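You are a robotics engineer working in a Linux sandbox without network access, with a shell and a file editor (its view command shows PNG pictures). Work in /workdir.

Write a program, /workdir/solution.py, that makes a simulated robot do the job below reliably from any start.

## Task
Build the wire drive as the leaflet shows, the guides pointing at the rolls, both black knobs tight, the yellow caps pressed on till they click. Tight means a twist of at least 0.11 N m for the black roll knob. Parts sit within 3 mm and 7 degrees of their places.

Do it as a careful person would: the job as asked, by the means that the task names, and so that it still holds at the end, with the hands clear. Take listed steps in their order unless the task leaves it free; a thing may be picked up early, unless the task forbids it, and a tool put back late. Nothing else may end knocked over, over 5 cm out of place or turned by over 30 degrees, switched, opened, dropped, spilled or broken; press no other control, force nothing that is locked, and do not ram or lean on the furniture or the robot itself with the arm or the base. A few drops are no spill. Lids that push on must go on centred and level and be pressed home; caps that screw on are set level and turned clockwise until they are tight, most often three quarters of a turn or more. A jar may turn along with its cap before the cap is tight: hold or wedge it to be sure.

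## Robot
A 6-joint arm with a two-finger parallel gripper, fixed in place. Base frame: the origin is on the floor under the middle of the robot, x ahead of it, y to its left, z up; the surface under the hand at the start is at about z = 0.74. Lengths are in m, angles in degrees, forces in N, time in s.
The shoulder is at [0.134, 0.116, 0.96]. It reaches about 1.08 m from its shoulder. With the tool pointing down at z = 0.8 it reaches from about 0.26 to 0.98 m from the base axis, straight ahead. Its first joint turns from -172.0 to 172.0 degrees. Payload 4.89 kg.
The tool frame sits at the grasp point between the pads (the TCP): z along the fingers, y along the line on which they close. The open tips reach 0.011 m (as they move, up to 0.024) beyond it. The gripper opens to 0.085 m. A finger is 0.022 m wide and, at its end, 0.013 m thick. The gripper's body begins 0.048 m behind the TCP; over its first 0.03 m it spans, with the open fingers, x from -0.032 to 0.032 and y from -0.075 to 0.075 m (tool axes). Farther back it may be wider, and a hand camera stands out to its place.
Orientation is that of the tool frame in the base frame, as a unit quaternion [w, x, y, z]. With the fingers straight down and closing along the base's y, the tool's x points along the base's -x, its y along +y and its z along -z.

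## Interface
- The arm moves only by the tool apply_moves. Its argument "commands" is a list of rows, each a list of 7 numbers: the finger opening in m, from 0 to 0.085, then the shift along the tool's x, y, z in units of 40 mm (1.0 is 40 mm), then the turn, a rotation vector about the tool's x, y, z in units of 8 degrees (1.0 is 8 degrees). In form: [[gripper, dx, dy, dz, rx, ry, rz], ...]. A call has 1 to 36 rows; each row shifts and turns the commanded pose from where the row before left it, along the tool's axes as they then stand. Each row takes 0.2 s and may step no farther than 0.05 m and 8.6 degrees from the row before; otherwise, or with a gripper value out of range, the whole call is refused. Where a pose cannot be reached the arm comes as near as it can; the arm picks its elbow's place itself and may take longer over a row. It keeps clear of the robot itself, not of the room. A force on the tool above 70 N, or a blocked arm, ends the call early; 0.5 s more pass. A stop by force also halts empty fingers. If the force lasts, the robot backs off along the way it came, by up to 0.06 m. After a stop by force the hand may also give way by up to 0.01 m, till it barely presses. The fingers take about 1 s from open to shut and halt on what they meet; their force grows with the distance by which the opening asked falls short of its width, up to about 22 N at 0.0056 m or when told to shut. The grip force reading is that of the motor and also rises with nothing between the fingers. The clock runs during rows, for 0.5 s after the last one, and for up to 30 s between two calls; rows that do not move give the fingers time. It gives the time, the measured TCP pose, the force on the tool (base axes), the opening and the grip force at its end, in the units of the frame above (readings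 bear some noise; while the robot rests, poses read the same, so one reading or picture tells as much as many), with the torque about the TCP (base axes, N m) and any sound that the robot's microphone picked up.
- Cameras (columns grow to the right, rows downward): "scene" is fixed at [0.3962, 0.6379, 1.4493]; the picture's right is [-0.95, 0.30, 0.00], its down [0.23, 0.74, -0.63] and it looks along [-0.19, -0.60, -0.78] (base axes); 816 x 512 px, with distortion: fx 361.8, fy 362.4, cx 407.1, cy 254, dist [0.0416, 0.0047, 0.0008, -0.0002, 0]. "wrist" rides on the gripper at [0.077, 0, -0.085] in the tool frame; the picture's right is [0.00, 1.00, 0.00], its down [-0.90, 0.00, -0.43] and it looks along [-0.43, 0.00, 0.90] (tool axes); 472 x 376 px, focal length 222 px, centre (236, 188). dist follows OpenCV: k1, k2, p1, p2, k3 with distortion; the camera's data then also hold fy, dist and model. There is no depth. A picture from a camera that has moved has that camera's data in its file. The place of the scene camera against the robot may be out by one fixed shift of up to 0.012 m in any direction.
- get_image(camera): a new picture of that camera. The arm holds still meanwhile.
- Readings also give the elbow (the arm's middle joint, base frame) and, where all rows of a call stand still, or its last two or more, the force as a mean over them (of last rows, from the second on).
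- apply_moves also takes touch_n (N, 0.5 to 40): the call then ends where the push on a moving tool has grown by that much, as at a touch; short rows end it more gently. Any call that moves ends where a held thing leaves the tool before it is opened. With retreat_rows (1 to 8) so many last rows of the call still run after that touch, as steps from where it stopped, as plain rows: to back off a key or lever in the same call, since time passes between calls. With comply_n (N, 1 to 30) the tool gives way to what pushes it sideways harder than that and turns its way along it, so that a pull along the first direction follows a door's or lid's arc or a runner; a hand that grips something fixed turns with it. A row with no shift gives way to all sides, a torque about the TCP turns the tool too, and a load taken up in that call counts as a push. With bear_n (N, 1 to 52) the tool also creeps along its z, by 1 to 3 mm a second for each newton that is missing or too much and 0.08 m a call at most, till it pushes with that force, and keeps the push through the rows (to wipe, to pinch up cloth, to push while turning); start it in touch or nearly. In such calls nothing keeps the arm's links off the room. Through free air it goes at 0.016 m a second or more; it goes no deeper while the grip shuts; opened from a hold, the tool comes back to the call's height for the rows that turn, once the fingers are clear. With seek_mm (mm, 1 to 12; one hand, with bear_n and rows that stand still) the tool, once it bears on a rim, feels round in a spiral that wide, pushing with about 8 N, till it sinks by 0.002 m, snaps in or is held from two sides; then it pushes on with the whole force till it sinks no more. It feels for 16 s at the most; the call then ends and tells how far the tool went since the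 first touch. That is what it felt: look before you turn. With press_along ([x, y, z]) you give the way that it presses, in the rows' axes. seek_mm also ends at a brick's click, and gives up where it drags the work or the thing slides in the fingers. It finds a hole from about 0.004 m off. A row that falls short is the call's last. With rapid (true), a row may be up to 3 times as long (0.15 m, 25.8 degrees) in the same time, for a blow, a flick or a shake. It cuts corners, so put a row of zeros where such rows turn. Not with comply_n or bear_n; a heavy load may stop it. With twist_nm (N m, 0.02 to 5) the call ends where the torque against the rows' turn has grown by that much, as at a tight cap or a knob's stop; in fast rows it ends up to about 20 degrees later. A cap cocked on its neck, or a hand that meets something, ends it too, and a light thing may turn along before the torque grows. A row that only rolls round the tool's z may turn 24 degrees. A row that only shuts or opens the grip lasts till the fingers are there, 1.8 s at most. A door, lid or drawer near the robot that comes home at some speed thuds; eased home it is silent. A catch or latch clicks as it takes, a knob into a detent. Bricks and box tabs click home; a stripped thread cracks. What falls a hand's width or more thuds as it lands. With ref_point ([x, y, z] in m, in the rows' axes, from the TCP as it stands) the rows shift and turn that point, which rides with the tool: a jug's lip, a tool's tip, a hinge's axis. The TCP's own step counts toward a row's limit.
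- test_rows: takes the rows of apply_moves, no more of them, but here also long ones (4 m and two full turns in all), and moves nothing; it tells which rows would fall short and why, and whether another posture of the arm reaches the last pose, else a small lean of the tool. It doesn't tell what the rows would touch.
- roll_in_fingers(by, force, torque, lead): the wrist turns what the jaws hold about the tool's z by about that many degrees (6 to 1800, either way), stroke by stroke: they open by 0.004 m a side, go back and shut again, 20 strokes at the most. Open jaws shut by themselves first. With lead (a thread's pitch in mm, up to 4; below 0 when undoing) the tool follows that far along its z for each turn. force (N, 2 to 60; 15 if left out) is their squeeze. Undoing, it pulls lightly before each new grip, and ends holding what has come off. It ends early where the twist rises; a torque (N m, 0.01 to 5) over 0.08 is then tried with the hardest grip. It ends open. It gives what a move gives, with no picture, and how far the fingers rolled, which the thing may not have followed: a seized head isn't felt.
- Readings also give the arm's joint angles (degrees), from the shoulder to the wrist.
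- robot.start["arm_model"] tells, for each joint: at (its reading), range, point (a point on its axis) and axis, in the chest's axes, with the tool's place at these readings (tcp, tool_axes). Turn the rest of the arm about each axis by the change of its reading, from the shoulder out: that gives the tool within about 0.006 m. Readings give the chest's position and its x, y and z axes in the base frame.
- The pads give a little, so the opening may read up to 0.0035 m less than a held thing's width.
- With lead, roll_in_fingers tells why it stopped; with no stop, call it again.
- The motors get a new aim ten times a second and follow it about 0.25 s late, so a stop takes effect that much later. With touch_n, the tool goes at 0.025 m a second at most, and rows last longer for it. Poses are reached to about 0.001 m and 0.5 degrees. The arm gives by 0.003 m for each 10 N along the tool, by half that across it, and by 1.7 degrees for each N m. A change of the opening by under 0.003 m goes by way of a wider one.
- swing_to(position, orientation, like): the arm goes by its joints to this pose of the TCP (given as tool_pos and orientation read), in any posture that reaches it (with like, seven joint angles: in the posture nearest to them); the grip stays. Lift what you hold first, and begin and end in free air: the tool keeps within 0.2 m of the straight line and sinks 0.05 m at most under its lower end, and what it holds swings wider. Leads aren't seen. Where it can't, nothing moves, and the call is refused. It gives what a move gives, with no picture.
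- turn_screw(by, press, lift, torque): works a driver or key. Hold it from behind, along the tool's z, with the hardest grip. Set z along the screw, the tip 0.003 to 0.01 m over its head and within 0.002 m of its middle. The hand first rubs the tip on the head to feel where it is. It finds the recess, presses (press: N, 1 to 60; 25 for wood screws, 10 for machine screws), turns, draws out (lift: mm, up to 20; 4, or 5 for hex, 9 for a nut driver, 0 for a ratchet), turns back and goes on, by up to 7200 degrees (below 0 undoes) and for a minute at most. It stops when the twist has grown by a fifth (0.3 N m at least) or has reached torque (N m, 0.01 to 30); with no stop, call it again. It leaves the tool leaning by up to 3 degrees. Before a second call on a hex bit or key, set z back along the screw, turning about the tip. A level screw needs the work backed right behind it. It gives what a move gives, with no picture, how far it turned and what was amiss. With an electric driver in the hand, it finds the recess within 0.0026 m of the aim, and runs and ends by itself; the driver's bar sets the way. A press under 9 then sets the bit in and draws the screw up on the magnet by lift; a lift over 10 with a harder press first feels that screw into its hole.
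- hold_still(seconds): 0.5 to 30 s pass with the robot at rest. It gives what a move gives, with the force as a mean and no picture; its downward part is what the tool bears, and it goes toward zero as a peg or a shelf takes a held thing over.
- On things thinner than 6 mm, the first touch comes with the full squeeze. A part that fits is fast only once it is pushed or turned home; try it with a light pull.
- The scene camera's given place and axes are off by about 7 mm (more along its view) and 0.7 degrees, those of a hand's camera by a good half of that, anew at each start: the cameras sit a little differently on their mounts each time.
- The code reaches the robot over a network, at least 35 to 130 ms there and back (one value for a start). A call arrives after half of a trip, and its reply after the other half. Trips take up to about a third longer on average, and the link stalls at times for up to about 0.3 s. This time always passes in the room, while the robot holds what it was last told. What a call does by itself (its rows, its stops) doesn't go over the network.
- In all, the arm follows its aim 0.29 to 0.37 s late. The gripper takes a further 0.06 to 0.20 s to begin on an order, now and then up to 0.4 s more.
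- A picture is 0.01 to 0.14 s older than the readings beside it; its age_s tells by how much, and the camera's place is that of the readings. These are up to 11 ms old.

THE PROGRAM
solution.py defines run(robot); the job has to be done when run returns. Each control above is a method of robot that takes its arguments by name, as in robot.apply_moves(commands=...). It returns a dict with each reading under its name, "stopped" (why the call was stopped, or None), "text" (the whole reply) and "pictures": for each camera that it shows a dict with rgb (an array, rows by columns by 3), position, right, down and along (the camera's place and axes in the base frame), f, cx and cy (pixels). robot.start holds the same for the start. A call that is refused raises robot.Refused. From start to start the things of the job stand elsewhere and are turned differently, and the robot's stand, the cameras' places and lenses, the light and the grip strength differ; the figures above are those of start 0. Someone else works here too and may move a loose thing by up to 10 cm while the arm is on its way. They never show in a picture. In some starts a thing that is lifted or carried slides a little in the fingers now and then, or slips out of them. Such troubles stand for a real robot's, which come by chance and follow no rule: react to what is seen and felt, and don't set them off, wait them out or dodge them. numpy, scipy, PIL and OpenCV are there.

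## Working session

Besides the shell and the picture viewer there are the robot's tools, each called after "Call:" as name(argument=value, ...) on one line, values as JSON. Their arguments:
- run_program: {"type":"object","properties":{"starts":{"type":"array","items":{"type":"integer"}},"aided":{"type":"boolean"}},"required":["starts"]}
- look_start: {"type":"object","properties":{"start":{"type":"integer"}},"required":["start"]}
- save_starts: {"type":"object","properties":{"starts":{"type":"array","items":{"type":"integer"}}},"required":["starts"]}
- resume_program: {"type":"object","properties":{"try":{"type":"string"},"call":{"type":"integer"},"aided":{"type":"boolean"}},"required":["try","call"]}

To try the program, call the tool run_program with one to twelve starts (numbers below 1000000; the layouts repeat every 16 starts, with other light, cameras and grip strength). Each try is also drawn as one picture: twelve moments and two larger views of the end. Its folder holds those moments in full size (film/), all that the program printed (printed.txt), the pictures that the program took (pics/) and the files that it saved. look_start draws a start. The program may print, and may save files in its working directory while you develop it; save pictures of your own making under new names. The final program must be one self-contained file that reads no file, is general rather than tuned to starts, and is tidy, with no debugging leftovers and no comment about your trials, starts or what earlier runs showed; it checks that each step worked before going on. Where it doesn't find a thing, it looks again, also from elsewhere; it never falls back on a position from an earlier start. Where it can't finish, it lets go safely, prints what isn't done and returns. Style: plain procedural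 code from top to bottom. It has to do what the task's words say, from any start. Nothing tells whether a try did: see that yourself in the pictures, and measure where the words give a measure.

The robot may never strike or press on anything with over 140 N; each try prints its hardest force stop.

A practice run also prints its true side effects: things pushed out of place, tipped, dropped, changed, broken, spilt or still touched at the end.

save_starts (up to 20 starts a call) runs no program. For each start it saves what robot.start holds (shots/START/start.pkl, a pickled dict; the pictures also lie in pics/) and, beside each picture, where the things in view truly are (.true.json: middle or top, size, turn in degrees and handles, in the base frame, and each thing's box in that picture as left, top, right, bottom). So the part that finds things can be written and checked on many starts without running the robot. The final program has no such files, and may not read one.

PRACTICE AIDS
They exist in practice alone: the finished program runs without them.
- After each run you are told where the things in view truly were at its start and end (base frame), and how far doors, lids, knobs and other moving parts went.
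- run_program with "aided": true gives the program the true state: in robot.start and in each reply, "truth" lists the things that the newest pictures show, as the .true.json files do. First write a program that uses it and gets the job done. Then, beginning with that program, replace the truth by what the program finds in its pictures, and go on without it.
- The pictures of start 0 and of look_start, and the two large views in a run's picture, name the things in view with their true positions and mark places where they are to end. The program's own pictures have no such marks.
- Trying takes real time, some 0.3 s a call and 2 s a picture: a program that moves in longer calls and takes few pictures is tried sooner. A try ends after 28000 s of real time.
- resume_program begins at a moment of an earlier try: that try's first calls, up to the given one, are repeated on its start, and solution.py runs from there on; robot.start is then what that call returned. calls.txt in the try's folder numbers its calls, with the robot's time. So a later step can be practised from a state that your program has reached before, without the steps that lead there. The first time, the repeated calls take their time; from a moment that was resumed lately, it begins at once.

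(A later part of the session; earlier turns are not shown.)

```bash
cd /workdir && cat src/60_plan.py src/70_pick.py
```

```text
# ---------------------------------------------------------------- choosing a grip

ANY_WAY = tuple(range(0, 360, 10))
# The grips to fit a part with: the fingertips' place on it (mm), its width there, and the tool's headings against it.
GRIPS = {
    "block": [((0, 0, 12), 13.8, (0, 180)), ((0, 0, 12), 16, (90, 270))],
    "pinion": [((0, 0, 11.5), 16, ANY_WAY)],
    "gear": [((0, 0, 10.5), 18, ANY_WAY)],
    "roll": [((0, 0, 2), 36.6, ANY_WAY)],
    "blue guide": [((-25.5, 0, -5), 14, (180,))],
    "brass guide": [((-25.5, 0, -5), 14, (180,))],
    "knob": [((0, 0, 9.5), 25, ANY_WAY)],
    "red arm": [((-46, -5.65, 2.5), 14.5, (180,))],
    "green arm": [((46, -5.65, 2.5), 14.5, (0,))],
    "tensioner": [((-26.5, 0, -5), 14.6, (180,))],
    "cap": [((0, 0, 3), 16, ANY_WAY)],
}
TILTS = np.array([0, 15, -15, 30, -30, 38, -42, -52]) * DEG
HOVER = 0.045


@cache
def hand_points(width, opening):
    """Points that fill the room taken by the hand while it shuts from the opening to the width."""
    tip, sides = tip_depth(width), []
    for back in np.arange(0, 0.073, 0.004):
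        wide = np.interp(back, [0.017, 0.02, 0.033, 0.036], [0.011, 0.014, 0.014, 0.0205])
        thick = np.interp(back, [0.017, 0.048], [0.013, 0.034])
        sides.append(lattice(np.linspace(-wide, wide, 6), np.linspace(width / 2, opening / 2 + thick, 6), tip - back))
    sides.append(lattice(np.linspace(-0.032, 0.032, 7), np.linspace(0, opening / 2 + 0.034, 7), [-0.048, -0.063]))
    sides.append(lattice(np.linspace(-0.06, 0.042, 9), np.linspace(0, 0.06, 6), [-0.078, -0.1, -0.13, -0.16]))
    sides.append(lattice(np.linspace(0.055, 0.097, 5), [0, 0.008, 0.016], [-0.076, -0.1, -0.12]))
    points = np.vstack(sides)
    return np.vstack([points, points * [1, -1, 1]])


@cache
def skin(name):
    """Points a millimetre apart along the edges of a part."""
    return np.vstack([np.linspace(a, b, int(norm(b - a) / 0.001) + 2) for a, b in SHAPES[name].ends])


def gap(points, things, enough):
    """The least distance of the points from things with a shape and a frame; below 0 where they sink in."""
    for thing in things:
        local = carry(inv(thing.frame), points)
        low, high = thing.shape.corners.min(0), thing.shape.corners.max(0)
        local = local[((local > low - enough) & (local < high + enough)).all(1)]
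        for planes in thing.shape.planes if len(local) else []:
            enough = min(enough, (local @ planes[:, :3].T + planes[:, 3]).max(1).min())
    return enough


def fixtures(job):
    return [SimpleNamespace(shape=shape, frame=job.drive) for shape in (DRIVE, STAND)] + job.fitted


def surroundings(job, part):
    return fixtures(job) + [other for other in job.loose if other is not part and apart(other.frame, part.frame) < 0.22]


def hidden_share(job, part, eye):
    """How much of the part the drive hides from this eye."""
    points, frame = carry(part.frame, skin(part.name)[::40]), inv(job.drive)
    return np.logical_or(*[behind(shape, carry(frame, points), carry(frame, eye)) for shape in (DRIVE, STAND)]).mean()


def fitting_grips(part):
    for tips, width, turns in GRIPS[part.name] if part.upright else []:
        for turn in turns:
            tool = tool_pose(carry(part.frame, np.array(tips) / 1000), yaw_of(part.frame) + turn * DEG)
            yield SimpleNamespace(tool=tool @ nudge(z=-tip_depth(width / 1000)), width=width / 1000, cost=0, final=True)


def pinch(points, tips):
    """Where pads with their tips in this pose meet the points on either side, and how ill they would hold them."""
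    x, y, z = carry(inv(tips), points).T
    touched, surely = (np.abs(x) < 0.0125) & (z < 0.001), (np.abs(x) < 0.0085) & (z < -0.002)
    if not surely.any():
        return None
    low, high = y[touched].min(), y[touched].max()
    flat = points @ np.column_stack([np.cross(tips[:3, 1], UP), UP])
    left, right = flat[surely & (y < low + 0.0004)], flat[surely & (y > high - 0.0004)]
    if not (len(left) and len(right) and 0.009 < high - low < 0.066):
        return None
    askew = np.maximum(left.min(0) - right.max(0), right.min(0) - left.max(0)).max()
    slight = min(np.ptp(left[:, 0]), np.ptp(right[:, 0])) < 0.0019 or high - low < 0.012
    return (low, high, 3 * max(askew - 0.0005, 0) + 0.02 * slight) if askew < 0.008 else None


def standing(part, hold, width):
    """The tool's pose that stands a part so held on the origin, as nearly upright as the hand's tilt allows.
    Also returns how far the part then still leans, and how far it hangs over the fingertips' lowest point."""
    tilt = np.clip(wrap(np.pi - np.arctan2(-hold[0, 2], hold[2, 2])), TILTS.min(), TILTS.max())
    tool = tool_pose([0, 0, 0], 0, tilt)
    corners = carry(tool @ hold, part.shape.corners)
    lowest = min(corners[:, 2].min(), -tip_depth(width) * np.cos(tilt) - 0.011 * abs(np.sin(tilt)))
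    lean = np.arccos(np.clip((tool @ hold)[2, 2], -1, 1))
    return nudge(*-corners.mean(0)[:2], -lowest) @ tool, lean, corners[:, 2].min() - lowest


def fetching_grips(part, tilt):
    """All grips at this tilt that hold the part well enough to stand it on a better place."""
    points, middle = carry(part.frame, skin(part.name)), middle_of(part)
    heights = np.arange(points[:, 2].min() + 0.002, points[:, 2].max() - 0.003, 0.004) + 0.011 * abs(np.sin(tilt))
    for heading in yaw_of(part.frame) + np.array(ANY_WAY) * DEG:
        ahead = np.array([np.cos(heading), np.sin(heading), 0])
        reach = int(np.abs((points - middle) @ ahead).max() / 0.004) + 1
        for along, height in product(np.arange(-reach, reach + 1) * 0.004, heights):
            tips = tool_pose((middle + along * ahead) * [1, 1, 0] + height * UP, heading, tilt)
            if found := pinch(points, tips):
                low, high, flaw = found
                width, pads = round(high - low, 3), tips @ nudge(y=(low + high) / 2, z=-0.006)
                tool = pads @ nudge(z=0.006 - tip_depth(width))
                _, lean, hang = standing(part, inv(tool) @ part.frame, width)
                cost = flaw + 0.12 * norm(pads[:3, 3] - middle) + 0.04 * width + 0.008 * abs(tilt) + 0.03 * lean + hang
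                yield SimpleNamespace(tool=tool, width=width, cost=cost, final=False)


def rate_grip(job, part, grip, margin):
    """How good a grip is with the fingers open by this margin a side: by the hand's room and the camera's view."""
    hover = grip.tool @ nudge(z=-HOVER)
    if not (reachable(grip.tool) and reachable(hover, 0.004)):
        return -np.inf
    hand = hand_points(grip.width, grip.width + 2 * margin)
    points = carry(grip.tool, hand)
    if points[:, 2].min() < job.bench + 0.001:
        return -np.inf
    way_in = [carry(hover, hand[::3]) + rise * UP for rise in (0, 0.025, 0.05)]
    room = gap(np.vstack([points] + way_in), surroundings(job, part), 0.01)
    if room < 0.002:
        return -np.inf
    backward = carry(inv(job.drive), points)[:, 1] - 0.4 * (points[:, 2] - job.bench)
    beyond = backward.max() - max(carry(inv(job.drive) @ part.frame, part.shape.corners)[:, 1].max(), 0.2)
    hidden = hidden_share(job, part, carry(hover, MOUNT[:3, 3]))
    return room + margin - 0.25 * max(beyond, 0) - 0.005 * hidden


def best_grip(job, part, grips, best=None):
    """The best of these grips and the best so far. Those that need less turning are tried first."""
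    grips = list(grips)
    for grip in grips:
        grip.cost += 0.001 * abs(wrap(heading_of(grip.tool) - heading_of(job.aim)))
        grip.cost += 0.01 * sum(norm(grip.tool - failed) < 0.3 and apart(grip.tool, failed) < 0.01 for failed in job.failed)
    for grip, margin in product(sorted(grips, key=lambda grip: grip.cost), (0.007, 0.0035)):
        if best is None or best.merit < 0.01 + margin - grip.cost - 0.001:
            merit = rate_grip(job, part, grip, margin) - grip.cost
            if merit > (best.merit if best else 0 if grip.final else -np.inf):
                best = SimpleNamespace(**vars(grip), merit=merit, opening=grip.width + 2 * margin)
    return best


def choose_grip(job, part):
    """The best grip to fit the part with or, failing that, to fetch it with."""
    best = best_grip(job, part, fitting_grips(part))
    for tilt in TILTS:
        if best is None or not best.final and best.merit < 0.011 - 0.008 * abs(tilt):
            best = best_grip(job, part, fetching_grips(part, tilt), best)
    if best is None:
        raise RuntimeError(f"the {part.name} lies where it can't be gripped")
    return best


def way_out(job, part):
    """The shift after which the gripped part can go straight up: back along the fingers, and aside if need be."""
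    points = np.vstack([carry(part.frame, skin(part.name)[::9]), carry(job.at, hand_points(part.width, part.width)[::3])])
    things, back = surroundings(job, part), -0.022 * job.at[:3, 2]
    if middle_of(part)[2] > job.drive[2, 3]:
        return 0.035 * UP
    best = -np.inf, back
    for distance, turn in [(0, 0), *product((0.012, 0.024, 0.04), np.arange(8) * np.pi / 4)]:
        shift = back + distance * np.array([np.cos(turn), np.sin(turn), 0])
        steps = [shift * share for share in (0.3, 0.6)] + [shift + rise * UP for rise in np.arange(0, 0.07, 0.008)]
        room = gap(np.vstack([points + step for step in steps]), things, 0.005)
        if room > best[0]:
            best = room, shift
        if room == 0.005:
            break
    return best[1]


# ---------------------------------------------------------------- keeping track of the loose parts

# Views of the bench: the spot in the drive's frame, the heading against its y, and the distance, slant and tilt.
SURVEY = [(-0.39, 0.03, 0, 0.35, 8, 0), (-0.15, 0.03, 0, 0.35, 8, 0), (0.15, 0.03, 0, 0.35, 8, 0),
          (0.39, 0.03, 0, 0.35, 8, 0), (0.33, 0.22, 0, 0.33, 12, 0), (0, 0.22, 0, 0.33, 5, -5), (-0.33, 0.22, 0, 0.33, 12, 0)]
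SEARCH = [(-0.11, 0.03, -80, 0.28, 35, 15), (0, -0.06, 0, 0.26, 30, 10), (0.11, 0.03, 80, 0.28, 35, 15),
          (0.1, 0.16, 70, 0.26, 10, 0), (-0.1, 0.16, -70, 0.26, 10, 0)]
SEARCH += [(u * side, v, 25 * side, 0.26, 15, 0) for v, side in ((-0.04, 1), (0.14, -1), (0.3, 1))
           for u in (-0.55, -0.35, -0.15, 0.15, 0.35, 0.55)]


def quality(job, part):
    """How far a sighting is trusted. Places where the fingers have found nothing count for less."""
    misses = sum(norm(middle_of(part) - point) < 0.015 for point in job.misses)
    return part.seen ** 2 * part.support * min(part.fill, 0.6) / np.sqrt(part.grain) * 0.3 ** misses


def take_note(job, picture, near=None, radius=np.inf):
    """Brings the list of loose parts up to date with a picture. Returns the parts that it adds."""
    found = [part for part in find_parts(job, picture, near, radius) if part.name != "dog hole" and part.seen > 0.4
             and part.fill > 0.25 and part.support > 0.28 and part.clutter < 0.25]
    kept = []
    for old in job.loose:
        pixels = project(picture, inv(picture.camera) @ old.frame, skin(old.name)[::40])
        plain = near is not None and norm(middle_of(old) - near) < radius - 0.01 and in_view(picture, pixels).mean() > 0.9
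        rivals = [new for new in found if norm(middle_of(new) - middle_of(old)) < 0.028]
        if not plain and all(0.8 * quality(job, old) > quality(job, new) for new in rivals):
            kept.append(old)
            found = [new for new in found if all(new is not rival for rival in rivals)]
    job.loose = kept + found
    return found


def forget(job, part):
    job.loose = [other for other in job.loose if other is not part]


def survey(job, u, v, turn, distance, slant, tilt):
    job.grip = OPEN
    spot = carry(job.drive, [u, v, -DRIVE_HEIGHT])
    take_note(job, look_at(job, spot, yaw_of(job.drive) + (90 + turn) * DEG, distance, slant * DEG, tilt * DEG))


def look_closely(job, part, turns, slants):
    """Takes a picture of a part from the first of these sides and slants where the drive doesn't hide it."""
    middle, views = middle_of(part), []
    for turn, slant in product(turns, slants):
        view = middle, swivel(middle) + turn * DEG, 0.18, slant * DEG, max(slant - 25, 0) * DEG
        tool = view_pose(job, *view)
        hidden = hidden_share(job, part, carry(tool, MOUNT[:3, 3]))
        views.append((hidden + 0.0005 * abs(turn - turns[0]) + 0.003 * abs(slant - slants[0]) + (not reachable(tool)), view))
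    job.grip = OPEN
    return look_at(job, *min(views, key=lambda each: each[0])[1])


def inspect(job, part):
    """Looks at a part from close by, and from all round if it may have fallen. Returns it as now seen, if it's there."""
    middle = middle_of(part)
    forget(job, part)
    found = take_note(job, look_closely(job, part, (0, -30, 30, -60, 60, -90, 90, -125, 125), (15, 30, 45)), middle, 0.125)
    seen = next((new for new in found if new.name == part.name and norm(middle_of(new) - middle) < 0.025), None)
    if part.name not in job.lost:
        return seen
    forget(job, seen)
    part = seen or part
    pictures = [look_closely(job, part, turn + np.array([0, -20, 20, -40, 40]), (38, 25, 12)) for turn in (-120, -40, 40, 120)]
    room = SimpleNamespace(frame=nudge(*middle_of(part)[:2] - 0.07, job.bench), counts=(71, 71, 32))
    part = fallen_part(job, pictures, part.name, room, part.frame)
    job.loose += [part] if part else []
    return part


def locate(job, name):
    """A loose part of this kind, just seen from close by. Where none is known, the bench is searched."""
    views = SEARCH[:5] + SURVEY + SEARCH[5:]
    for _ in range(len(views) + 12):
        known = [part for part in job.loose if part.name == name and quality(job, part) > 0.15]
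        if known:
            if part := inspect(job, max(known, key=lambda part: quality(job, part))):
                return part
        elif views:
            u, v, turn, *rest = views.pop(0)
            survey(job, u, v, turn + 30 * (job.setbacks % 3) * (-1) ** job.setbacks, *rest)
    job.lost.add(name)
    job.stray = name
    raise RuntimeError(f"the {name} was not found")


# ---------------------------------------------------------------- picking up and putting down

def follow(job, part):
    """Tells from a new picture whether an upright part is still in its place on the bench, and refines that place."""
    if not part.upright or middle_of(part)[2] > job.drive[2, 3]:
        return True
    picture = snap(job)
    cover(picture, fixtures(job))
    now = match(picture, evidence_in(picture), part.name, part.frame, 8)
    if now.seen < 0.5:
        return True
    sharpen(picture, now)
    if now.fill < 0.2 or now.support < 0.25:
        return False
    part.frame = now.frame
    return True


def holding(job):
    return job.held is not None and job.reply["opening"] > job.held.width - 0.005


def let_go(job, opening):
    """Opens the fingers and draws them back."""
    job.held = None
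    set_grip(job, opening)
    move(job, drawn_in(job.aim @ nudge(z=-HOVER)), step=0.02, rest=2)


def grasp(job, part, grip):
    """Shuts the fingers on the part; part.hold is then its pose in the tool's frame."""
    hold = inv(grip.tool) @ part.frame
    job.grip = grip.opening
    travel(job, grip.tool @ nudge(z=-HOVER))
    if not follow(job, part):
        job.misses.append(middle_of(part))
        raise RuntimeError(f"the {part.name} is no longer where it was seen")
    tool = part.frame @ inv(hold)
    settle(job, tool @ nudge(z=-0.032), within=0.001)
    if move(job, tool, step=0.01, touch_n=8, rest=2):
        job.failed.append(grip.tool)
        let_go(job, grip.opening)
        raise RuntimeError(f"the fingers met something beside the {part.name}")
    set_grip(job, 0)
    part.width = job.reply["opening"]
    if part.width < 0.008 or abs(part.width - grip.width) > (0.004 if grip.final else 0.009):
        job.failed.append(grip.tool)
        job.misses.append(middle_of(part))
        let_go(job, max(grip.opening, part.width + 0.006))
        raise RuntimeError(f"the fingers did not shut on the {part.name}")
    miss = (inv(job.at) @ tool)[:3, 3]
    part.hold = nudge(miss[0], 0, miss[2]) @ hold
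    if part.name == "block" and part.upright and (part.width > 0.015) != (grip.width > 0.015):
        part.hold = part.hold @ nudge(rz=np.pi / 2)
    job.held = part
    forget(job, part)
    measure_hold(job, part)


def pick_up(job, part, grip):
    grasp(job, part, grip)
    if move(job, nudge(*way_out(job, part)) @ job.aim, step=0.015):
        raise RuntimeError(f"lifting the {part.name} was stopped")


def measure_hold(job, part):
    """Measures the part in the fingers. Returns how far it has slid between the pads, and how far it has turned."""
    pads = nudge(z=tip_depth(part.width) - 0.006)

    def hold_for(x):
        return pads @ nudge(*x[:3], ry=x[3]) @ inv(pads) @ part.hold

    x, part.support = fit_edges(part.shape, [snap(job)], lambda picture, x: inv(MOUNT @ job.mount) @ hold_for(x),
                                [0.001, 0.0005, 0.0005, 0.02], reach=4)
    part.hold = hold_for(x)
    return norm(x[:3]), abs(x[3])


def free_place(job, part):
    """The tool's pose that stands the held part on a free spot, where it can be gripped for fitting."""
    width = round(part.width, 3)
    stance, lean, _ = standing(part, part.hold, width)
    part.upright = lean < 30 * DEG
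    spots = carry(job.drive, lattice(np.r_[-0.44:-0.19:0.03, 0.2:0.45:0.03], np.r_[0:0.17:0.03], -DRIVE_HEIGHT))
    others = [middle_of(other) for other in job.loose] + [frame[:3, 3] for frame in job.failed + [job.drive]]
    room = np.minimum(norm((spots[:, None] - others)[..., :2], axis=2).min(1), 0.1)
    stretch = norm((spots - SHOULDER)[:, :2], axis=1)
    merits = room - 0.07 * norm(spots - job.at[:3, 3], axis=1) - 0.5 * np.maximum(np.abs(stretch - 0.6) - 0.18, 0)
    for spot, turn in product(spots[np.argsort(-merits)[:25]], (0, -45, 45, -90, 90, -135, 135)):
        tool = nudge(*spot, rz=swivel(spot) + turn * DEG) @ stance
        placed = SimpleNamespace(**{**vars(part), "frame": tool @ part.hold})
        if rate_grip(job, placed, SimpleNamespace(tool=nudge(z=0.003) @ tool, width=width), 0.006) > 0.013:
            if not part.upright or best_grip(job, placed, fitting_grips(placed)):
                return tool
    raise RuntimeError(f"there is no free spot for the {part.name}")


def put_down(job, part):
    tool = free_place(job, part)
    travel(job, nudge(z=0.02) @ tool)
    move(job, nudge(z=-0.012) @ tool, step=0.005, touch_n=3)
    if not holding(job):
        raise RuntimeError(f"the {part.name} slipped out")
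    if job.at[2, 3] > tool[2, 3] + 0.008:
        job.failed.append(tool)
        raise RuntimeError(f"something lies where the {part.name} was to be put down")
    part.frame = job.at @ part.hold
    job.loose.append(part)
    let_go(job, part.width + 0.012)
```

```bash
cd /workdir && cat src/80_fit.py hooks/log.py hooks/truth.py hooks/drop.py dev/build.sh dev/ed.py
```

```text
# ---------------------------------------------------------------- fitting the parts

# The leaflet's steps: the part, its seat in the drive's frame (mm) and yaw, and how high over that it begins to enter.
STEPS = [
    ("block", (0, 18.5, 0), 0, 6.6), ("pinion", (0, -21.2, 0), 0, 21.3),
    ("gear", (-32, 0, 0), 0, 30.3), ("gear", (32, 0, 0), 0, 30.3),
    ("roll", (-32, 0, 9.5), 0, 21), ("roll", (32, 0, 9.5), 0, 21),
    ("blue guide", (-84, 18.5, 15.3), 0, 10), ("brass guide", (84, 18.5, 15.3), 180, 10),
    ("knob", (-32, 0, 22), 0, 8.3), ("knob", (32, 0, 22), 0, 8.3),
    ("red arm", (-16, 64.2, 10.8), 1.5, 24), ("green arm", (16, 64.2, 10.8), -1.5, 24),
    ("tensioner", (-70, 95, 17.8), -90, 10), ("tensioner", (70, 95, 17.8), -90, 10),
    ("cap", (-16, 64.2, 26), 0, 8.8), ("cap", (16, 64.2, 26), 0, 8.8),
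]


def tool_for(part, seat):
    """The upright pose of the tool that has the held part in this seat."""
    heading = heading_of(seat @ inv(part.hold))
    tool = tool_pose([0, 0, 0], heading)
    return nudge(*seat[:3, 3] - (tool @ part.hold)[:3, 3]) @ tool


def roomiest(job, part, seat):
    """The seat, turned as far as the part's symmetry allows to give the hand most room."""
    width, period = round(part.width, 3), RESTS[part.name][0][2]

    def merit(seat):
        tool = tool_for(part, seat)
        room = gap(carry(tool, hand_points(width, width + 0.008)), fixtures(job), 0.008)
        return room - 0.001 * abs(wrap(heading_of(tool) - swivel(tool[:3, 3]))) - (not reachable(tool))

    return max((seat @ nudge(rz=turn * DEG) for turn in range(0, 360, max(period, 10))), key=merit)


def height_over(job, part, seat):
    return (job.at @ part.hold)[2, 3] - seat[2, 3]


def bring_over(job, part, seat, entry):
    """Carries the part to just over its seat and makes sure that it has kept its place in the fingers."""
    before = part.support
    travel(job, nudge(z=entry + 0.008) @ tool_for(part, seat))
    slid, turned = measure_hold(job, part)
    doubt = max(slid / 0.0013, turned / (2.5 * DEG), 0.7 * before / (part.support + 0.01))
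    if doubt > 1 + 0.25 * job.setbacks:
        raise RuntimeError(f"the {part.name} has slid in the fingers")


def lay_in(job, part, seat, entry):
    """Brings a rod in nose up till its thick end meets the back of the cradle, and keeps it there while it is
    levelled and lowered. So its free end never bears on the rim, which would swing it up between the pads."""
    heel = seat @ nudge(x=-0.013, z=-0.0045)
    from_heel = inv(heel) @ tool_for(part, seat)

    def tool(ahead, rise, pitch):
        return heel @ nudge(x=ahead, z=rise, ry=-pitch * DEG) @ from_heel

    pitch = next((pitch for pitch in (15, 12, 9) if reachable(tool(-0.003, entry + 0.002, pitch), 0.005)), 7)
    rise = 0.0072 - 0.013 * np.sin(pitch * DEG)
    settle(job, tool(-0.003, entry + 0.002, pitch))
    move(job, tool(-0.003, rise, pitch), step=0.005, touch_n=5)
    if not move(job, nudge(*0.007 * seat[:3, 0]) @ job.aim, step=0.0007, touch_n=4):
        raise RuntimeError(f"the {part.name} missed its cradle")
    ahead, _, rise = (inv(heel) @ job.at @ inv(from_heel))[:3, 3]
    job.dbg = [ahead, rise]
    levelling = [tool(ahead, rise, angle) for angle in np.linspace(pitch, 0, 7)[1:]]
    lowering = [tool(ahead, height, 0) for height in np.linspace(rise, 0.0005, 5)]
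    move(job, *levelling, *lowering, rest=2, bear_n=3, press_along=part.hold[:3, 0].tolist())


def slip_on(job, part, seat, entry):
    """Lowers a part onto its pin or into its socket, and feels round for the way in where it lands on the rim.
    An arm that binds on its pin is only eased on, as feeling round would swing it."""
    tool, proud = tool_for(part, seat), PROUD.get(part.name, 0)
    settle(job, nudge(z=entry + 0.003) @ tool)
    move(job, nudge(z=proud - 0.003) @ tool, step=0.005, touch_n=4)
    for _ in range(5 if part.name in ARMS else 2):
        height = height_over(job, part, seat)
        if not holding(job) or height < proud + 0.0014:
            return
        if part.name in ARMS and height < entry - 0.003:
            move(job, nudge(z=-height - 0.003) @ job.aim, step=0.003, touch_n=5)
        else:
            send(job, [], rest=3, bear_n=8, seek_mm=3)


def lower_into(job, part, seat, entry):
    (lay_in if part.name in RODS else slip_on)(job, part, seat, entry)
    if not holding(job):
        raise RuntimeError(f"the {part.name} slipped out")
    if not -0.003 < height_over(job, part, seat) < max(PROUD.get(part.name, 0) + 0.0014, 0.002) \
            or apart(job.at @ part.hold, seat) > 0.0035:
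        raise RuntimeError(f"the {part.name} did not go into its seat")


def tighten(job, part, seat):
    """Screws the knob down till the twist rises, then tries it with a slow turn."""
    job.held, job.stray, foot = None, part.name, height_over(job, part, seat)
    for _ in range(6):
        reply = take_reading(job, job.robot.roll_in_fingers(by=1800, force=15, torque=0.16, lead=1.0))
        job.aim, job.grip = job.at, max(reply["opening"], part.width + 0.008)
        if reply["opening"] < part.width - 0.005:
            raise RuntimeError("the knob came off its stud")
        foot = max(foot - 0.001 * reply.get("fingers rolled", 0) / 360, 0)
        settle(job, tool_pose(tool_for(part, seat)[:3, 3] + foot * UP, heading_of(job.at)), within=0.001)
        if reply["stopped"]:
            set_grip(job, 0)
            send(job, [job.aim @ nudge(rz=turn * DEG) for turn in range(1, 13)], twist_nm=0.12)
            if take_reading(job, job.robot.hold_still(seconds=0.5))["wrist_torque"][2] < -0.13:
                return
    let_go(job, part.width + 0.008)
    raise RuntimeError("the knob did not come tight")


def press_home(job, part, seat):
    """Presses the cap till it clicks: in the grip first, then with the shut fingertips."""
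    for force in (13, 16):
        if not job.clicked:
            send(job, [], rest=8, bear_n=force)
    if not job.clicked:
        job.stray = part.name
        let_go(job, part.width + 0.008)
        set_grip(job, 0)
        settle(job, tool_pose(carry(seat, [0, 0, 0.02 + tip_depth(0)]), heading_of(job.at)))
        send(job, [], rest=12, bear_n=25)
    if not job.clicked:
        raise RuntimeError("the cap did not click")


def in_seat(part, seat):
    """Whether the part is in its seat, if not yet swung, screwed or pressed home."""
    offset = inv(seat) @ part.frame
    swing = np.clip(yaw_of(offset), -0.25, 0.25) if part.name in ARMS else 0
    height = np.clip(offset[2, 3], 0, PROUD.get(part.name, 0))
    return mismatch(part.name, part.frame, seat @ nudge(z=height, rz=swing)) < 0.003


def check_seat(job, part, seat, pictures):
    """Measures a released part, trying also the ways in which it can sit amiss. Tells whether it is in its seat."""
    guesses = [seat]
    if part.name in RODS:
        guesses += [seat @ nudge(x=-0.013, ry=-pitch * DEG) @ nudge(x=0.013) for pitch in (8, 16, 24)]
    if part.name in ARMS:
        guesses += [seat @ nudge(rz=swing * DEG) for swing in (-3, 3, -6, 6, -10, 10)]
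    for picture in pictures:
        backdrop(picture, [thing for thing in fixtures(job) if thing is not part])
    part.support, part.frame = max((fit_pose(pictures, part.name, guess) for guess in guesses), key=lambda each: each[0])
    return part.support > 0.27 and in_seat(part, seat)


def straighten(job, part, seat):
    """Swings an arm into line by shutting the fingers on the end of its bar."""
    if abs(yaw_of(inv(seat) @ part.frame)) > 1.2 * DEG:
        tips = carry(seat, [0.074 * np.sign(part.shape.middle[0]), -0.00565, 0.012])
        tools = [tool_pose(tips + tip_depth(0.0145) * UP, yaw_of(seat) + turn) for turn in (0, np.pi)]
        tool = min(tools, key=lambda tool: abs(wrap(heading_of(tool) - heading_of(job.at))) + 9 * (not reachable(tool)))
        job.grip = 0.038
        travel(job, nudge(z=0.02) @ tool)
        settle(job, nudge(z=0.008) @ tool)
        if not move(job, tool, step=0.004, touch_n=6):
            set_grip(job, 0.011)
        let_go(job, 0.024)
        check_seat(job, part, seat, [snap(job)])
    if abs(yaw_of(inv(seat) @ part.frame)) > 2.5 * DEG:
        raise RuntimeError(f"the {part.name} stands askew")


def take_part(job, name):
    """Gets a part of this kind into the grip that fits it, by way of a free spot where it lies awkwardly."""
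    for _ in range(6):
        part = locate(job, name)
        grip = choose_grip(job, part)
        pick_up(job, part, grip)
        if grip.final:
            return part
        put_down(job, part)
    raise RuntimeError(f"the {name} could not be gripped for fitting")


def look_along(job, part):
    """Looks for a part that has slipped out, on the bench under the way that it was carried. Tells if it's found."""
    way = np.array([job.at[:3, 3], middle_of(part)]) * [1, 1, 0] + job.bench * UP
    known = sum(other.name == part.name for other in job.loose)
    for spot in np.linspace(*way, int(norm(way[1] - way[0]) / 0.15) + 2):
        take_note(job, look_at(job, spot, swivel(spot), 0.28, 12 * DEG))
        if sum(other.name == part.name for other in job.loose) > known:
            return True
    return False


def free_hand(job):
    """Puts down what the fingers hold, or looks where it has fallen."""
    part = job.held
    send(job, [], rest=3)
    if holding(job):
        put_down(job, part)
    elif part:
        job.held, job.grip = None, OPEN
        job.lost.add(part.name)
        job.stray = None if look_along(job, part) else part.name


def clear_drive(job, seat):
    """Looks for a part that may be astray on the drive. Returns it if it's in the seat, else takes it off."""
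    part = search_drive(job, job.stray)
    if part and in_seat(part, seat):
        return part
    if part:
        job.lost.add(part.name)
        pick_up(job, part, choose_grip(job, part))
        job.stray = None
        put_down(job, part)
    job.stray = None


def fit_part(job, name, seat, entry):
    """Takes up one step where it stands, be it fresh or after a setback."""
    job.clicked, checked = False, True
    if job.held:
        free_hand(job)
    part = clear_drive(job, seat) if job.stray else None
    if part is None:
        part, checked = take_part(job, name), name in PROUD
        seat = roomiest(job, part, seat)
        bring_over(job, part, seat, entry)
        lower_into(job, part, seat, entry)
    elif name in PROUD:
        part.frame, part.upright = seat @ nudge(z=(inv(seat) @ part.frame)[2, 3]), True
        grasp(job, part, choose_grip(job, part))
        seat = roomiest(job, part, seat)
    if name in PROUD:
        (tighten if name == "knob" else press_home)(job, part, seat)
    job.stray = name
    let_go(job, max(job.grip, job.reply["opening"] + 0.008))
    if not (checked or check_seat(job, part, seat, [snap(job)])):
        raise RuntimeError(f"the {name} does not seem to be in its seat")
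    if name in ARMS:
        straighten(job, part, seat)
    else:
        part.frame = seat
    job.stray, part.seat, part.entry = None, seat, entry
    job.fitted.append(part)


def do_step(job, name, seat, entry):
    for job.setbacks in range(9):
        try:
            return fit_part(job, name, seat, entry)
        except RuntimeError as trouble:
            print("Setback:", trouble)
    raise RuntimeError(f"the {name} could not be fitted")


def check_all(job):
    """Looks once more at the parts that only lie or swing in their seats, and fits them again if they have moved."""
    pictures = view_drive(job)
    for part in [part for part in job.fitted if part.name in RODS + ARMS]:
        swung = not check_seat(job, part, part.seat, pictures) or abs(yaw_of(inv(part.seat) @ part.frame)) > 2.5 * DEG
        if swung:
            job.fitted, job.stray = [other for other in job.fitted if other is not part], part.name
            do_step(job, part.name, part.seat, part.entry)


def run(robot):
    job = start_job(robot)
    try:
        find_drive(job)
        for view in SURVEY:
            survey(job, *view)
        for name, place, yaw, entry in STEPS:
            do_step(job, name, job.drive @ nudge(*np.array(place) / 1000, rz=yaw * DEG), entry / 1000)
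        check_all(job)
        print("The wire drive is built.")
    except (RuntimeError, robot.Refused) as trouble:
        missing = Counter(step[0] for step in STEPS) - Counter(part.name for part in job.fitted)
        print(f"Stopped, as {trouble}. Not fitted:", ", ".join(missing.elements()) or "nothing")
    with suppress(RuntimeError, robot.Refused):
        if holding(job):
            put_down(job, job.held)
    with suppress(RuntimeError, robot.Refused):
        travel(job, drawn_in(raised(job.aim, job.bench + 0.25)))
import sys, traceback
EV, ST = [], SimpleNamespace(job=None, truth=None, n=0, f=None)
def say(*a):
    print(f"{ST.job.reply['clock'] if ST.job else 0:6.1f} #{ST.n}", *a, file=ST.f, flush=True)
def uv(p): return (carry(inv(ST.job.drive), p) * 1000).round()
def true_near(name, point):
    c = [t for t in ST.truth or [] if NAMES.get(t['name']) == name]
    return min(c, key=lambda t: norm(np.array(t['centre']) - point)) if c else None
def versus(name, frame):
    t = true_near(name, carry(frame, SHAPES[name].middle))
    if t is None: return ''
    f = true_part(t).frame; per = RESTS[name][0][2]
    dy = 0 if per == 1 else ((yaw_of(f) - yaw_of(frame)) / DEG + per / 2) % per - per / 2
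    d = np.array(t['centre']) - carry(frame, SHAPES[name].middle)
    return f"true-est(tool) {(ST.job.at[:3, :3].T @ d * 1000).round(1)} dyaw {dy:.0f} " + ' '.join(f"{k}={t[k]}" for k in t if k not in ('name', 'centre', 'yaw', 'size', 'box', 'foot_top_z', 'boxes', 'handles'))
class Proxy:
    def __init__(s, r): s.r = r; s.start = r.start; s.Refused = r.Refused
    def __getattr__(s, k):
        def call(**kw):
            r = getattr(s.r, k)(**kw); ST.n += 1
            if k == 'get_image':
                ST.truth = r.get('truth'); j = ST.job; tags = [f.name for f in traceback.extract_stack()[-8:-1] if f.name not in ('inner', 'snap')]
                EV.append(dict(n=ST.n, tags=tags, truth=ST.truth, at=j.at, opening=j.reply['opening'], held=j.held and (j.held.name, j.held.hold, j.held.width), fitted=[(p.name, p.frame) for p in j.fitted]))
            else:
                extra = [l for l in r['text'].split('\n') if not l.startswith(('clock', 'tool_pos', 'joint', 'elbow', 'chest', 'orientation', 'contact_force', 'truth', 'grasp', 'opening', 'wrist_t', 'mean f'))]
                if extra: say('     ', k, {a: b for a, b in kw.items() if a != 'commands'}, 'uv', uv(np.array(r['tool_pos'])) if hasattr(ST.job, 'drive') else '', 'op', r['opening'], 'F', r['contact_force'], ' | '.join(extra)[:230])
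            return r
        return call
def watch(name, after):
    f = globals()[name]
    def inner(*a, **k):
        try: r = f(*a, **k)
        except (RuntimeError, LookupError) as e:
            if not hasattr(e, 'said'): say('!!', name, e, getattr(a[1], 'width', '') if len(a) > 1 and name == 'grasp' else ''); e.said = 1
            raise
        try: after(r, *a)
        except Exception as e: say('LOGERR', name, repr(e))
        return r
    globals()[name] = inner
def sight(p): return p and f"{p.name}{'' if p.upright else '*'} {uv(middle_of(p))[:2]} f{p.fill:.2f} s{p.support:.2f} c{getattr(p,'clutter',0):.2f} v{p.seen:.2f} q{quality(ST.job, p):.1f}"
def dump(): pickle.dump(dict(ev=EV, drive=getattr(ST.job, 'drive', None), mount=ST.job.mount), open('ev.pkl', 'wb'))
watch('start_job', lambda r, robot: setattr(ST, 'job', r))
watch('find_drive', lambda r, job: say('drive', job.drive[:3, 3].round(4), round(yaw_of(job.drive) / DEG, 2)))
watch('survey', lambda r, job, *v: say('survey', v, len(job.loose), sorted(p.name for p in job.loose) if v == SURVEY[-1] else ''))
watch('inspect', lambda r, job, p: say('inspect', sight(p), '->', sight(r), versus(r.name, r.frame) if r else ''))
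watch('choose_grip', lambda g, job, p: say('  grip', 'final' if g.final else 'FETCH', f"lean{np.arccos(np.clip(p.frame[2, 2], -1, 1)) / DEG:.0f} t{tilt_of(g.tool) / DEG:.0f} w{g.width * 1000:.0f} o{g.opening * 1000:.0f} m{g.merit * 1000:.0f}"))
watch('follow', lambda r, job, p: say('  follow', r, versus(p.name, p.frame)))
watch('measure_hold', lambda r, job, p: say(f"  hold slid {r[0] * 1000:.1f} turned {r[1] / DEG:.1f} s{p.support:.2f} op{job.reply['opening'] * 1000:.1f}", versus(p.name, job.at @ p.hold)))
watch('lower_into', lambda r, job, p, seat, e: say('  lowered', six(inv(seat) @ job.at @ p.hold)))
watch('check_seat', lambda r, job, p, seat, pics: (say('  SEAT' if len(pics) == 1 else '  FINAL', p.name, r, f"s{p.support:.2f} mm{mismatch(p.name, p.frame, seat) * 1000:.1f}", six(inv(seat) @ p.frame)[[0, 1, 2, 5]], versus(p.name, seat)), EV[-1].update(seat=(p.name, seat))))
watch('do_step', lambda r, job, *a: (say('DONE', a[0], f"cpu {time.process_time():.0f}"), dump()))
watch('put_down', lambda r, job, p: say('  put down', uv(middle_of(p))))
watch('lay_in', lambda r, job, p, seat, e: say('  laid', (np.array(job.dbg) * 1000).round(1), six(inv(seat) @ job.at @ p.hold)))
def stray_note(r, job, pics, name, room, hint=None):
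    s, sc, f = job.dbg; f = r.frame if r else f
    say('  STRAY' if len(pics) == 6 else '  EXAM', name, bool(r), r and r.upright, uv(carry(f, SHAPES[name].middle)), f's{s:.2f} sc{sc:.2f} lean{np.arccos(np.clip(f[2, 2], -1, 1)) / DEG:.0f}', versus(name, f) if r else '')
    EV[-1].update(stray=name, count=len(pics), room=room, hint=hint, loose=[(p.name, p.frame) for p in job.loose]); dump()
watch('fallen_part', stray_note)
for _n in ('bring_over', 'pick_up', 'grasp', 'tighten', 'press_home', 'take_part', 'fit_part', 'locate', 'straighten', 'free_hand', 'clear_drive'): watch(_n, lambda *a: None)
_run = run
def run(robot):
    np.set_printoptions(suppress=True, linewidth=200); cv2.setNumThreads(1)
    ST.f = open('log.txt', 'w')
    try: _run(Proxy(robot))
    except Exception: say('!! CRASH', traceback.format_exc()[-900:]); sys.stdout.write('CRASH\n')
    finally: dump(); ST.f.close()
import pickle, time
NAMES = {"small pinion": "pinion", "guide block": "block", "blue inlet guide": "blue guide", "brass outlet guide": "brass guide", "large gear": "gear", "feed roll": "roll", "red pressure arm": "red arm", "green pressure arm": "green arm", "orange tensioner": "tensioner", "black roll knob": "knob", "yellow pivot cap": "cap"}
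def true_part(t):
    name = NAMES[t['name']]; c = np.array(t['centre'], float); yaw = t['yaw'] * DEG
    if 'guide' in name or name == 'tensioner': f = nudge(*c, rz=yaw + np.pi)
    elif 'arm' in name: f = nudge(*c, rz=yaw) @ nudge(-0.0307 if name[0] == 'g' else 0.0307, 0.0177, -0.0093)
    else: f = nudge(*c, rz=yaw) @ nudge(z=-t['size'][2] / 2)
    return SimpleNamespace(name=name, shape=SHAPES[name], frame=f, tilt=t.get('tilt', 0), upright=True)
def true_parts(truth): return [true_part(t) for t in truth or [] if t['name'] in NAMES]
def six(f): return np.r_[f[:3, 3] * 1000, Rotation.from_matrix(f[:3, :3]).as_rotvec() / DEG].round(1)
# practice only: lets parts fall on purpose to try the recovery
_bring, _step, _fit = bring_over, do_step, fit_part
DROP = SimpleNamespace(rng=None, due=False)
def bring_over(job, part, seat, entry):
    if DROP.due:
        DROP.due, r = False, DROP.rng
        spot = [r.uniform(-.1, .1), r.uniform(-.03, .09), 0] if r.random() < .4 else carry(inv(job.drive), job.at[:3, 3] + r.uniform(0, .6) * (seat[:3, 3] - job.at[:3, 3])) * [1, 1, 0]
        t = drawn_in(tool_pose(carry(job.drive, spot) + UP * r.uniform(.07, .083), heading_of(job.at), r.uniform(-.15, .15)))
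        travel(job, t); job.grip = part.width + .012
        send(job, [nudge(*r.normal(0, .008, 2)) @ t], rest=3); set_grip(job, 0)
        say('  DROPPED', part.name, (np.array(spot[:2]) * 1000).round())
        raise RuntimeError('test drop')
    _bring(job, part, seat, entry)
def fit_part(job, *a):
    if job.setbacks > 4: raise RuntimeError('cut')
    return _fit(job, *a)
def do_step(job, name, seat, entry):
    if DROP.rng is None: DROP.rng = np.random.default_rng(int(job.robot.start['pictures']['wrist']['rgb'].sum()))
    DROP.due = DROP.rng.random() < P_DROP.get(name, .35)
    if name == 'roll' and sum(p.name == 'gear' for p in job.fitted) < 2 or name == 'cap' and sum(p.name in ARMS for p in job.fitted) < 2: return
    if job.reply['clock'] > 2300: return
    try: _step(job, name, seat, entry)
    except RuntimeError as e:
        say('GAVE UP', name, e); job.stray = None
        if job.held: job.held = None; set_grip(job, OPEN)
P_DROP = dict(cap=.7, knob=.7, block=.2)
SEARCH = SEARCH[:5]
def print(*a, file=None, **k):
    if file: file.write(' '.join(map(str, a)) + '\n'); file.flush()
STEPS = [s for i, s in enumerate(STEPS) if i != 9]
#!/bin/bash
# usage: dev/build.sh [hook files...]   (no hook = the real program)
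cd /workdir
cat src/*.py "$@" > solution.py
python3 -m py_compile solution.py && wc -l solution.py
def sub(f,a,b,n=1):
    s=open(f).read();assert a in s,(f,a);open(f,'w').write(s.replace(a,b,n))
def between(f,a,b,new):
    s=open(f).read();i=s.index(a);j=s.index(b,i) if b else len(s);open(f,'w').write(s[:i]+new+s[j:])
```

```bash
cd /workdir && cat dev/sm.py dev/lg.py dev/odd.py; ls runs | tail -12; for s in 92 96 97 98; do echo "=== $s"; grep -E '!!|DROPPED|GAVE UP|DONE' runs/020_start$s/log.txt | cut -c1-130 | awk '{ $1=""; print }' | uniq -c -f2 | head -60; done
```

```text
import sys,re
# sm.py pattern runs... : matching log lines, shortened
for d in sys.argv[2:]:
    print('==',d.split('/')[-1]);last=None
    for l in open(d+'/log.txt'):
        if re.search(sys.argv[1],l) and 'test drop' not in l and ' cut ' not in l:
            l=re.sub(r" +"," ",l.strip().replace('true-est(tool)','T').replace('; the commanded pose is now the measured one','').replace('the arm was stopped on its way: stopped in ',''));l=re.sub(r"^[\d.]+ ","",l).replace('[ ','[').replace('. ',' ').replace('.]',']')
            print(l[:135])
import sys,re
# lg.py run from to : short log lines between call numbers
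def short(l):
    l=re.sub(r"stopped in row (\d+): ",r"r\1 ",l.rstrip())
    l=re.sub(r"the force on the tool changed.*","touch",l);l=l.replace("; the commanded pose is now the measured one","").replace("the tool went since the first touch","went").replace("true-est(tool)","T").replace("apply_moves ","")
    return re.sub(r" +"," ",l)[:230]
a=sys.argv[1:]
while a:
    run,lo,hi=a[:3];a=a[3:];print('==',run)
    for l in open(f'/workdir/runs/{run}/log.txt'):
        m=re.search(r"#(\d+)",l)
        if m and int(lo)<=int(m[1])<=int(hi): print(short(l))
import sys,re,glob
def short(l):
    l=re.sub(r"stopped in row \d+: ","",l.rstrip())
    l=re.sub(r"the force on the tool changed.*","touch",l);l=l.replace("; the commanded pose is now the measured one","").replace("the tool went since the first touch","went").replace("true-est(tool)","T").replace("apply_moves ","")
    return re.sub(r" +"," ",l)[:200]
ctx=int(sys.argv[1])
for f in sys.argv[2:]:
    L=open(f+'/log.txt').read().split('\n');show=set()
    for i,l in enumerate(L):
        m=re.search(r"true-est\(tool\) \[(.*?)\] dyaw (-?\d+) tilt=(\d+)",l)
        odd='!!' in l or 'SEAT' in l and ' False' in l
        if m: odd|=max(abs(float(x)) for x in m[1].split())>2.9 or abs(int(m[2]))>4 or int(m[3])>3
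        m=re.search(r"slid ([\d.]+) turned ([\d.]+)",l)
        if m: odd|=float(m[1])>1.8 or float(m[2])>2
        if odd: show|=set(range(i-ctx,i+1))
    print('==',f)
    for i in sorted(show):
        if i>=0: print(short(L[i]))
019_start87
019_start88
019_start89
019_start90
020_start91
020_start92
020_start93
020_start94
020_start95
020_start96
020_start97
020_start98
=== 92
      1  #41 DROPPED block [-153. -39.]
      1  #41 !! fit_part test drop
      1  #83 !! grasp the fingers did not shut on the block 0.0
      1  #140 DONE block cpu 110
      1  #160 DONE pinion cpu 112
      1  #179 DONE gear cpu 114
      1  #199 DONE gear cpu 116
      1  #221 DONE roll cpu 118
      1  #242 DONE roll cpu 120
      1  #256 DROPPED blue guide [-96. 27.]
      1  #256 !! fit_part test drop
      1  #308 !! lower_into the blue guide did not go into its seat
      1  #342 DONE blue guide cpu 158
      1  #363 DONE brass guide cpu 161
      1  #392 DONE knob cpu 162
      1  #405 DROPPED red arm [-7. 59.]
      1  #405 !! fit_part test drop
      1  #465 !! locate the red arm was not found
      1  #500 !! put_down the arm was stopped on its way: stopped in row 36: the held thing left the tool; the commanded pose is now
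      2  #630 !! take_part the red arm could not be gripped for fitting
      1  #757 !! do_step the red arm could not be fitted
      1  #757 GAVE UP red arm the red arm could not be fitted
      1  #769 DROPPED green arm [284. 78.]
      1  #769 !! fit_part test drop
      2  #900 !! take_part the green arm could not be gripped for fitting
      1  #1072 DONE green arm cpu 774
=== 96
      1  #51 DONE block cpu 53
      1  #71 DONE pinion cpu 55
      1  #88 DONE gear cpu 57
      1  #100 !! fit_part the arm was stopped on its way: stopped in row 11: the held thing left the tool; the commanded pose is now
      1  #158 !! put_down the arm was stopped on its way: stopped in row 8: the held thing left the tool; the commanded pose is now
      1  #211 DONE gear cpu 205
      1  #225 DROPPED roll [ 97. -35.]
      1  #225 !! fit_part test drop
      1  #254 DONE roll cpu 218
      1  #266 !! grasp the roll is no longer where it was seen
      1  #304 DONE roll cpu 241
      1  #323 DONE blue guide cpu 243
      1  #336 DROPPED brass guide [189. 124.]
      1  #336 !! fit_part test drop
      1  #368 DONE brass guide cpu 261
      1  #382 DROPPED knob [-57. -13.]
      1  #382 !! fit_part test drop
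      1  #447 DONE knob cpu 311
      1  #461 DROPPED red arm [-168. 56.]
      1  #461 !! fit_part test drop
      1  #497 DONE red arm cpu 336
      1  #521 DONE green arm cpu 339
      1  #534 DROPPED tensioner [-28. 65.]
      1  #534 !! fit_part test drop
      1  #581 !! fit_part the tensioner does not seem to be in its seat
      1  #595 DONE tensioner cpu 389
      1  #619 !! locate the tensioner was not found
      2  #650 !! grasp the fingers met something beside the tensioner
      1  #716 !! fit_part the tensioner does not seem to be in its seat
      1  #730 DONE tensioner cpu 504
      1  #744 DROPPED cap [124. 102.]
      1  #744 !! fit_part test drop
      1  #774 DONE cap cpu 518
      1  #792 !! put_down the arm was stopped on its way: stopped in row 21: the held thing left the tool; the commanded pose is now
      1  #816 DROPPED cap [21. 8.]
      1  #816 !! fit_part test drop
      1  #891 DONE cap cpu 594
=== 97
      1  #49 DONE block cpu 57
      1  #71 DONE pinion cpu 59
      1  #91 DONE gear cpu 61
      1  #110 DONE gear cpu 63
      1  #130 DONE roll cpu 65
      1  #150 DONE roll cpu 67
      1  #164 DROPPED blue guide [-168. 103.]
      1  #164 !! fit_part test drop
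      1  #197 DONE blue guide cpu 84
      1  #210 DROPPED brass guide [123. 102.]
      1  #210 !! fit_part test drop
      1  #262 DONE brass guide cpu 114
      1  #289 DONE knob cpu 116
      1  #319 DROPPED red arm [-197. 30.]
      1  #319 !! fit_part test drop
      3  #450 !! take_part the red arm could not be gripped for fitting
      1  #717 !! grasp the fingers met something beside the red arm
      1  #717 !! do_step the red arm could not be fitted
      1  #717 GAVE UP red arm the red arm could not be fitted
      1  #755 DONE green arm cpu 431
      1  #775 !! fit_part the tensioner does not seem to be in its seat
      1  #789 DONE tensioner cpu 447
      1  #809 DONE tensioner cpu 449
=== 98
      1  #46 DONE block cpu 57
      1  #73 DROPPED pinion [-171. -3.]
      1  #73 !! fit_part test drop
      1  #106 DONE pinion cpu 83
      1  #125 DONE gear cpu 85
      1  #150 DROPPED gear [165. 48.]
      1  #150 !! fit_part test drop
      1  #181 DONE gear cpu 116
      1  #202 DONE roll cpu 118
      1  #214 DROPPED roll [-210. -58.]
      1  #214 !! fit_part test drop
      1  #245 DONE roll cpu 133
      1  #267 DONE blue guide cpu 135
      1  #271 !! grasp the brass guide is no longer where it was seen
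      1  #291 !! lower_into the brass guide did not go into its seat
      1  #316 DONE brass guide cpu 145
      1  #354 DONE knob cpu 147
      1  #374 DONE red arm cpu 149
      1  #395 !! lower_into the green arm did not go into its seat
      1  #419 DONE green arm cpu 156
      1  #435 !! lower_into the tensioner did not go into its seat
      1  #459 DONE tensioner cpu 160
      1  #474 DROPPED tensioner [95. 86.]
      1  #474 !! fit_part test drop
      1  #527 DONE tensioner cpu 191
      1  #546 DONE cap cpu 193
      1  #558 DROPPED cap [128. 109.]
      1  #558 !! fit_part test drop
      1  #608 DONE cap cpu 227
```

```bash
cd /workdir && python3 dev/lg.py 020_start91 20 62 | cut -c1-260
```

```text
== 020_start91
 63.1 #20 survey (0.15, 0.03, 0, 0.35, 8, 0) 16
 68.9 #22 survey (0.39, 0.03, 0, 0.35, 8, 0) 16
 75.2 #24 survey (0.33, 0.22, 0, 0.33, 12, 0) 16
 80.9 #26 survey (0, 0.22, 0, 0.33, 5, -5) 16
 85.3 #28 survey (-0.33, 0.22, 0, 0.33, 12, 0) 16 ['block', 'blue guide', 'brass guide', 'cap', 'cap', 'gear', 'gear', 'green arm', 'knob', 'knob', 'pinion', 'red arm', 'roll', 'roll', 'tensioner', 'tensioner']
 91.3 #30 inspect block [-163. -13.] f0.60 s0.82 c0.00 v1.00 q13.2 -> block [-162. -13.] f0.50 s0.61 c0.03 v1.00 q9.6 T [-0.1 0.5 0.3] dyaw -1 tilt=0
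 91.3 #30 grip FETCH lean0 t15 w16 o30 m11
 100.3 #32 follow True T [0.5 0.9 0.2] dyaw 1 tilt=0
 106.1 #36 hold slid 0.5 turned 0.3 s0.52 op16.0 T [1.1 0.9 0.2] dyaw 1 tilt=0
 111.4 #39 {'touch_n': 3} uv [-347. 75. -22.] op 0.016 F [0.0, 0.4, 0.2] r3 touch
 112.6 #39 !! put_down something lies where the block was to be put down
 116.9 #42 {'touch_n': 3} uv [-374. -14. -23.] op 0.016 F [-0.6, 0.7, 0.9] r3 touch
 118.1 #42 !! put_down something lies where the block was to be put down
 122.6 #45 {'touch_n': 3} uv [-378. 136. -22.] op 0.016 F [0.6, 0.1, 0.8] r3 touch
 123.8 #45 !! put_down something lies where the block was to be put down
 128.5 #48 {'touch_n': 3} uv [-199. 75. -23.] op 0.016 F [0.4, 0.1, -0.5] r3 touch
 129.7 #48 !! put_down something lies where the block was to be put down
 131.1 #50 {} uv [23. 43. 82.] op 0.0 F [-0.1, 0.5, -0.5] r11 the held thing left the tool
 133.8 #50 !! put_down the arm was stopped on its way: r11 the held thing left the tool
 133.8 #50 !! do_step the block could not be fitted
 133.8 #50 GAVE UP block the block could not be fitted
 139.8 #53 inspect pinion [-266. 153.] f0.58 s0.60 c0.01 v1.00 q9.8 -> pinion [-266. 153.] f0.47 s0.58 c0.03 v1.00 q8.8 T [-0.7 1.6 0.6] dyaw 0 tilt=0
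 139.8 #53 grip final lean0 t0 w16 o30 m17
 142.4 #55 follow True T [-0.9 0.9 0.6] dyaw 0 tilt=0
 152.3 #62 hold slid 0.2 turned 0.1 s0.37 op15.0 T [-0.9 1.1 -0.4] dyaw 0 tilt=0
```

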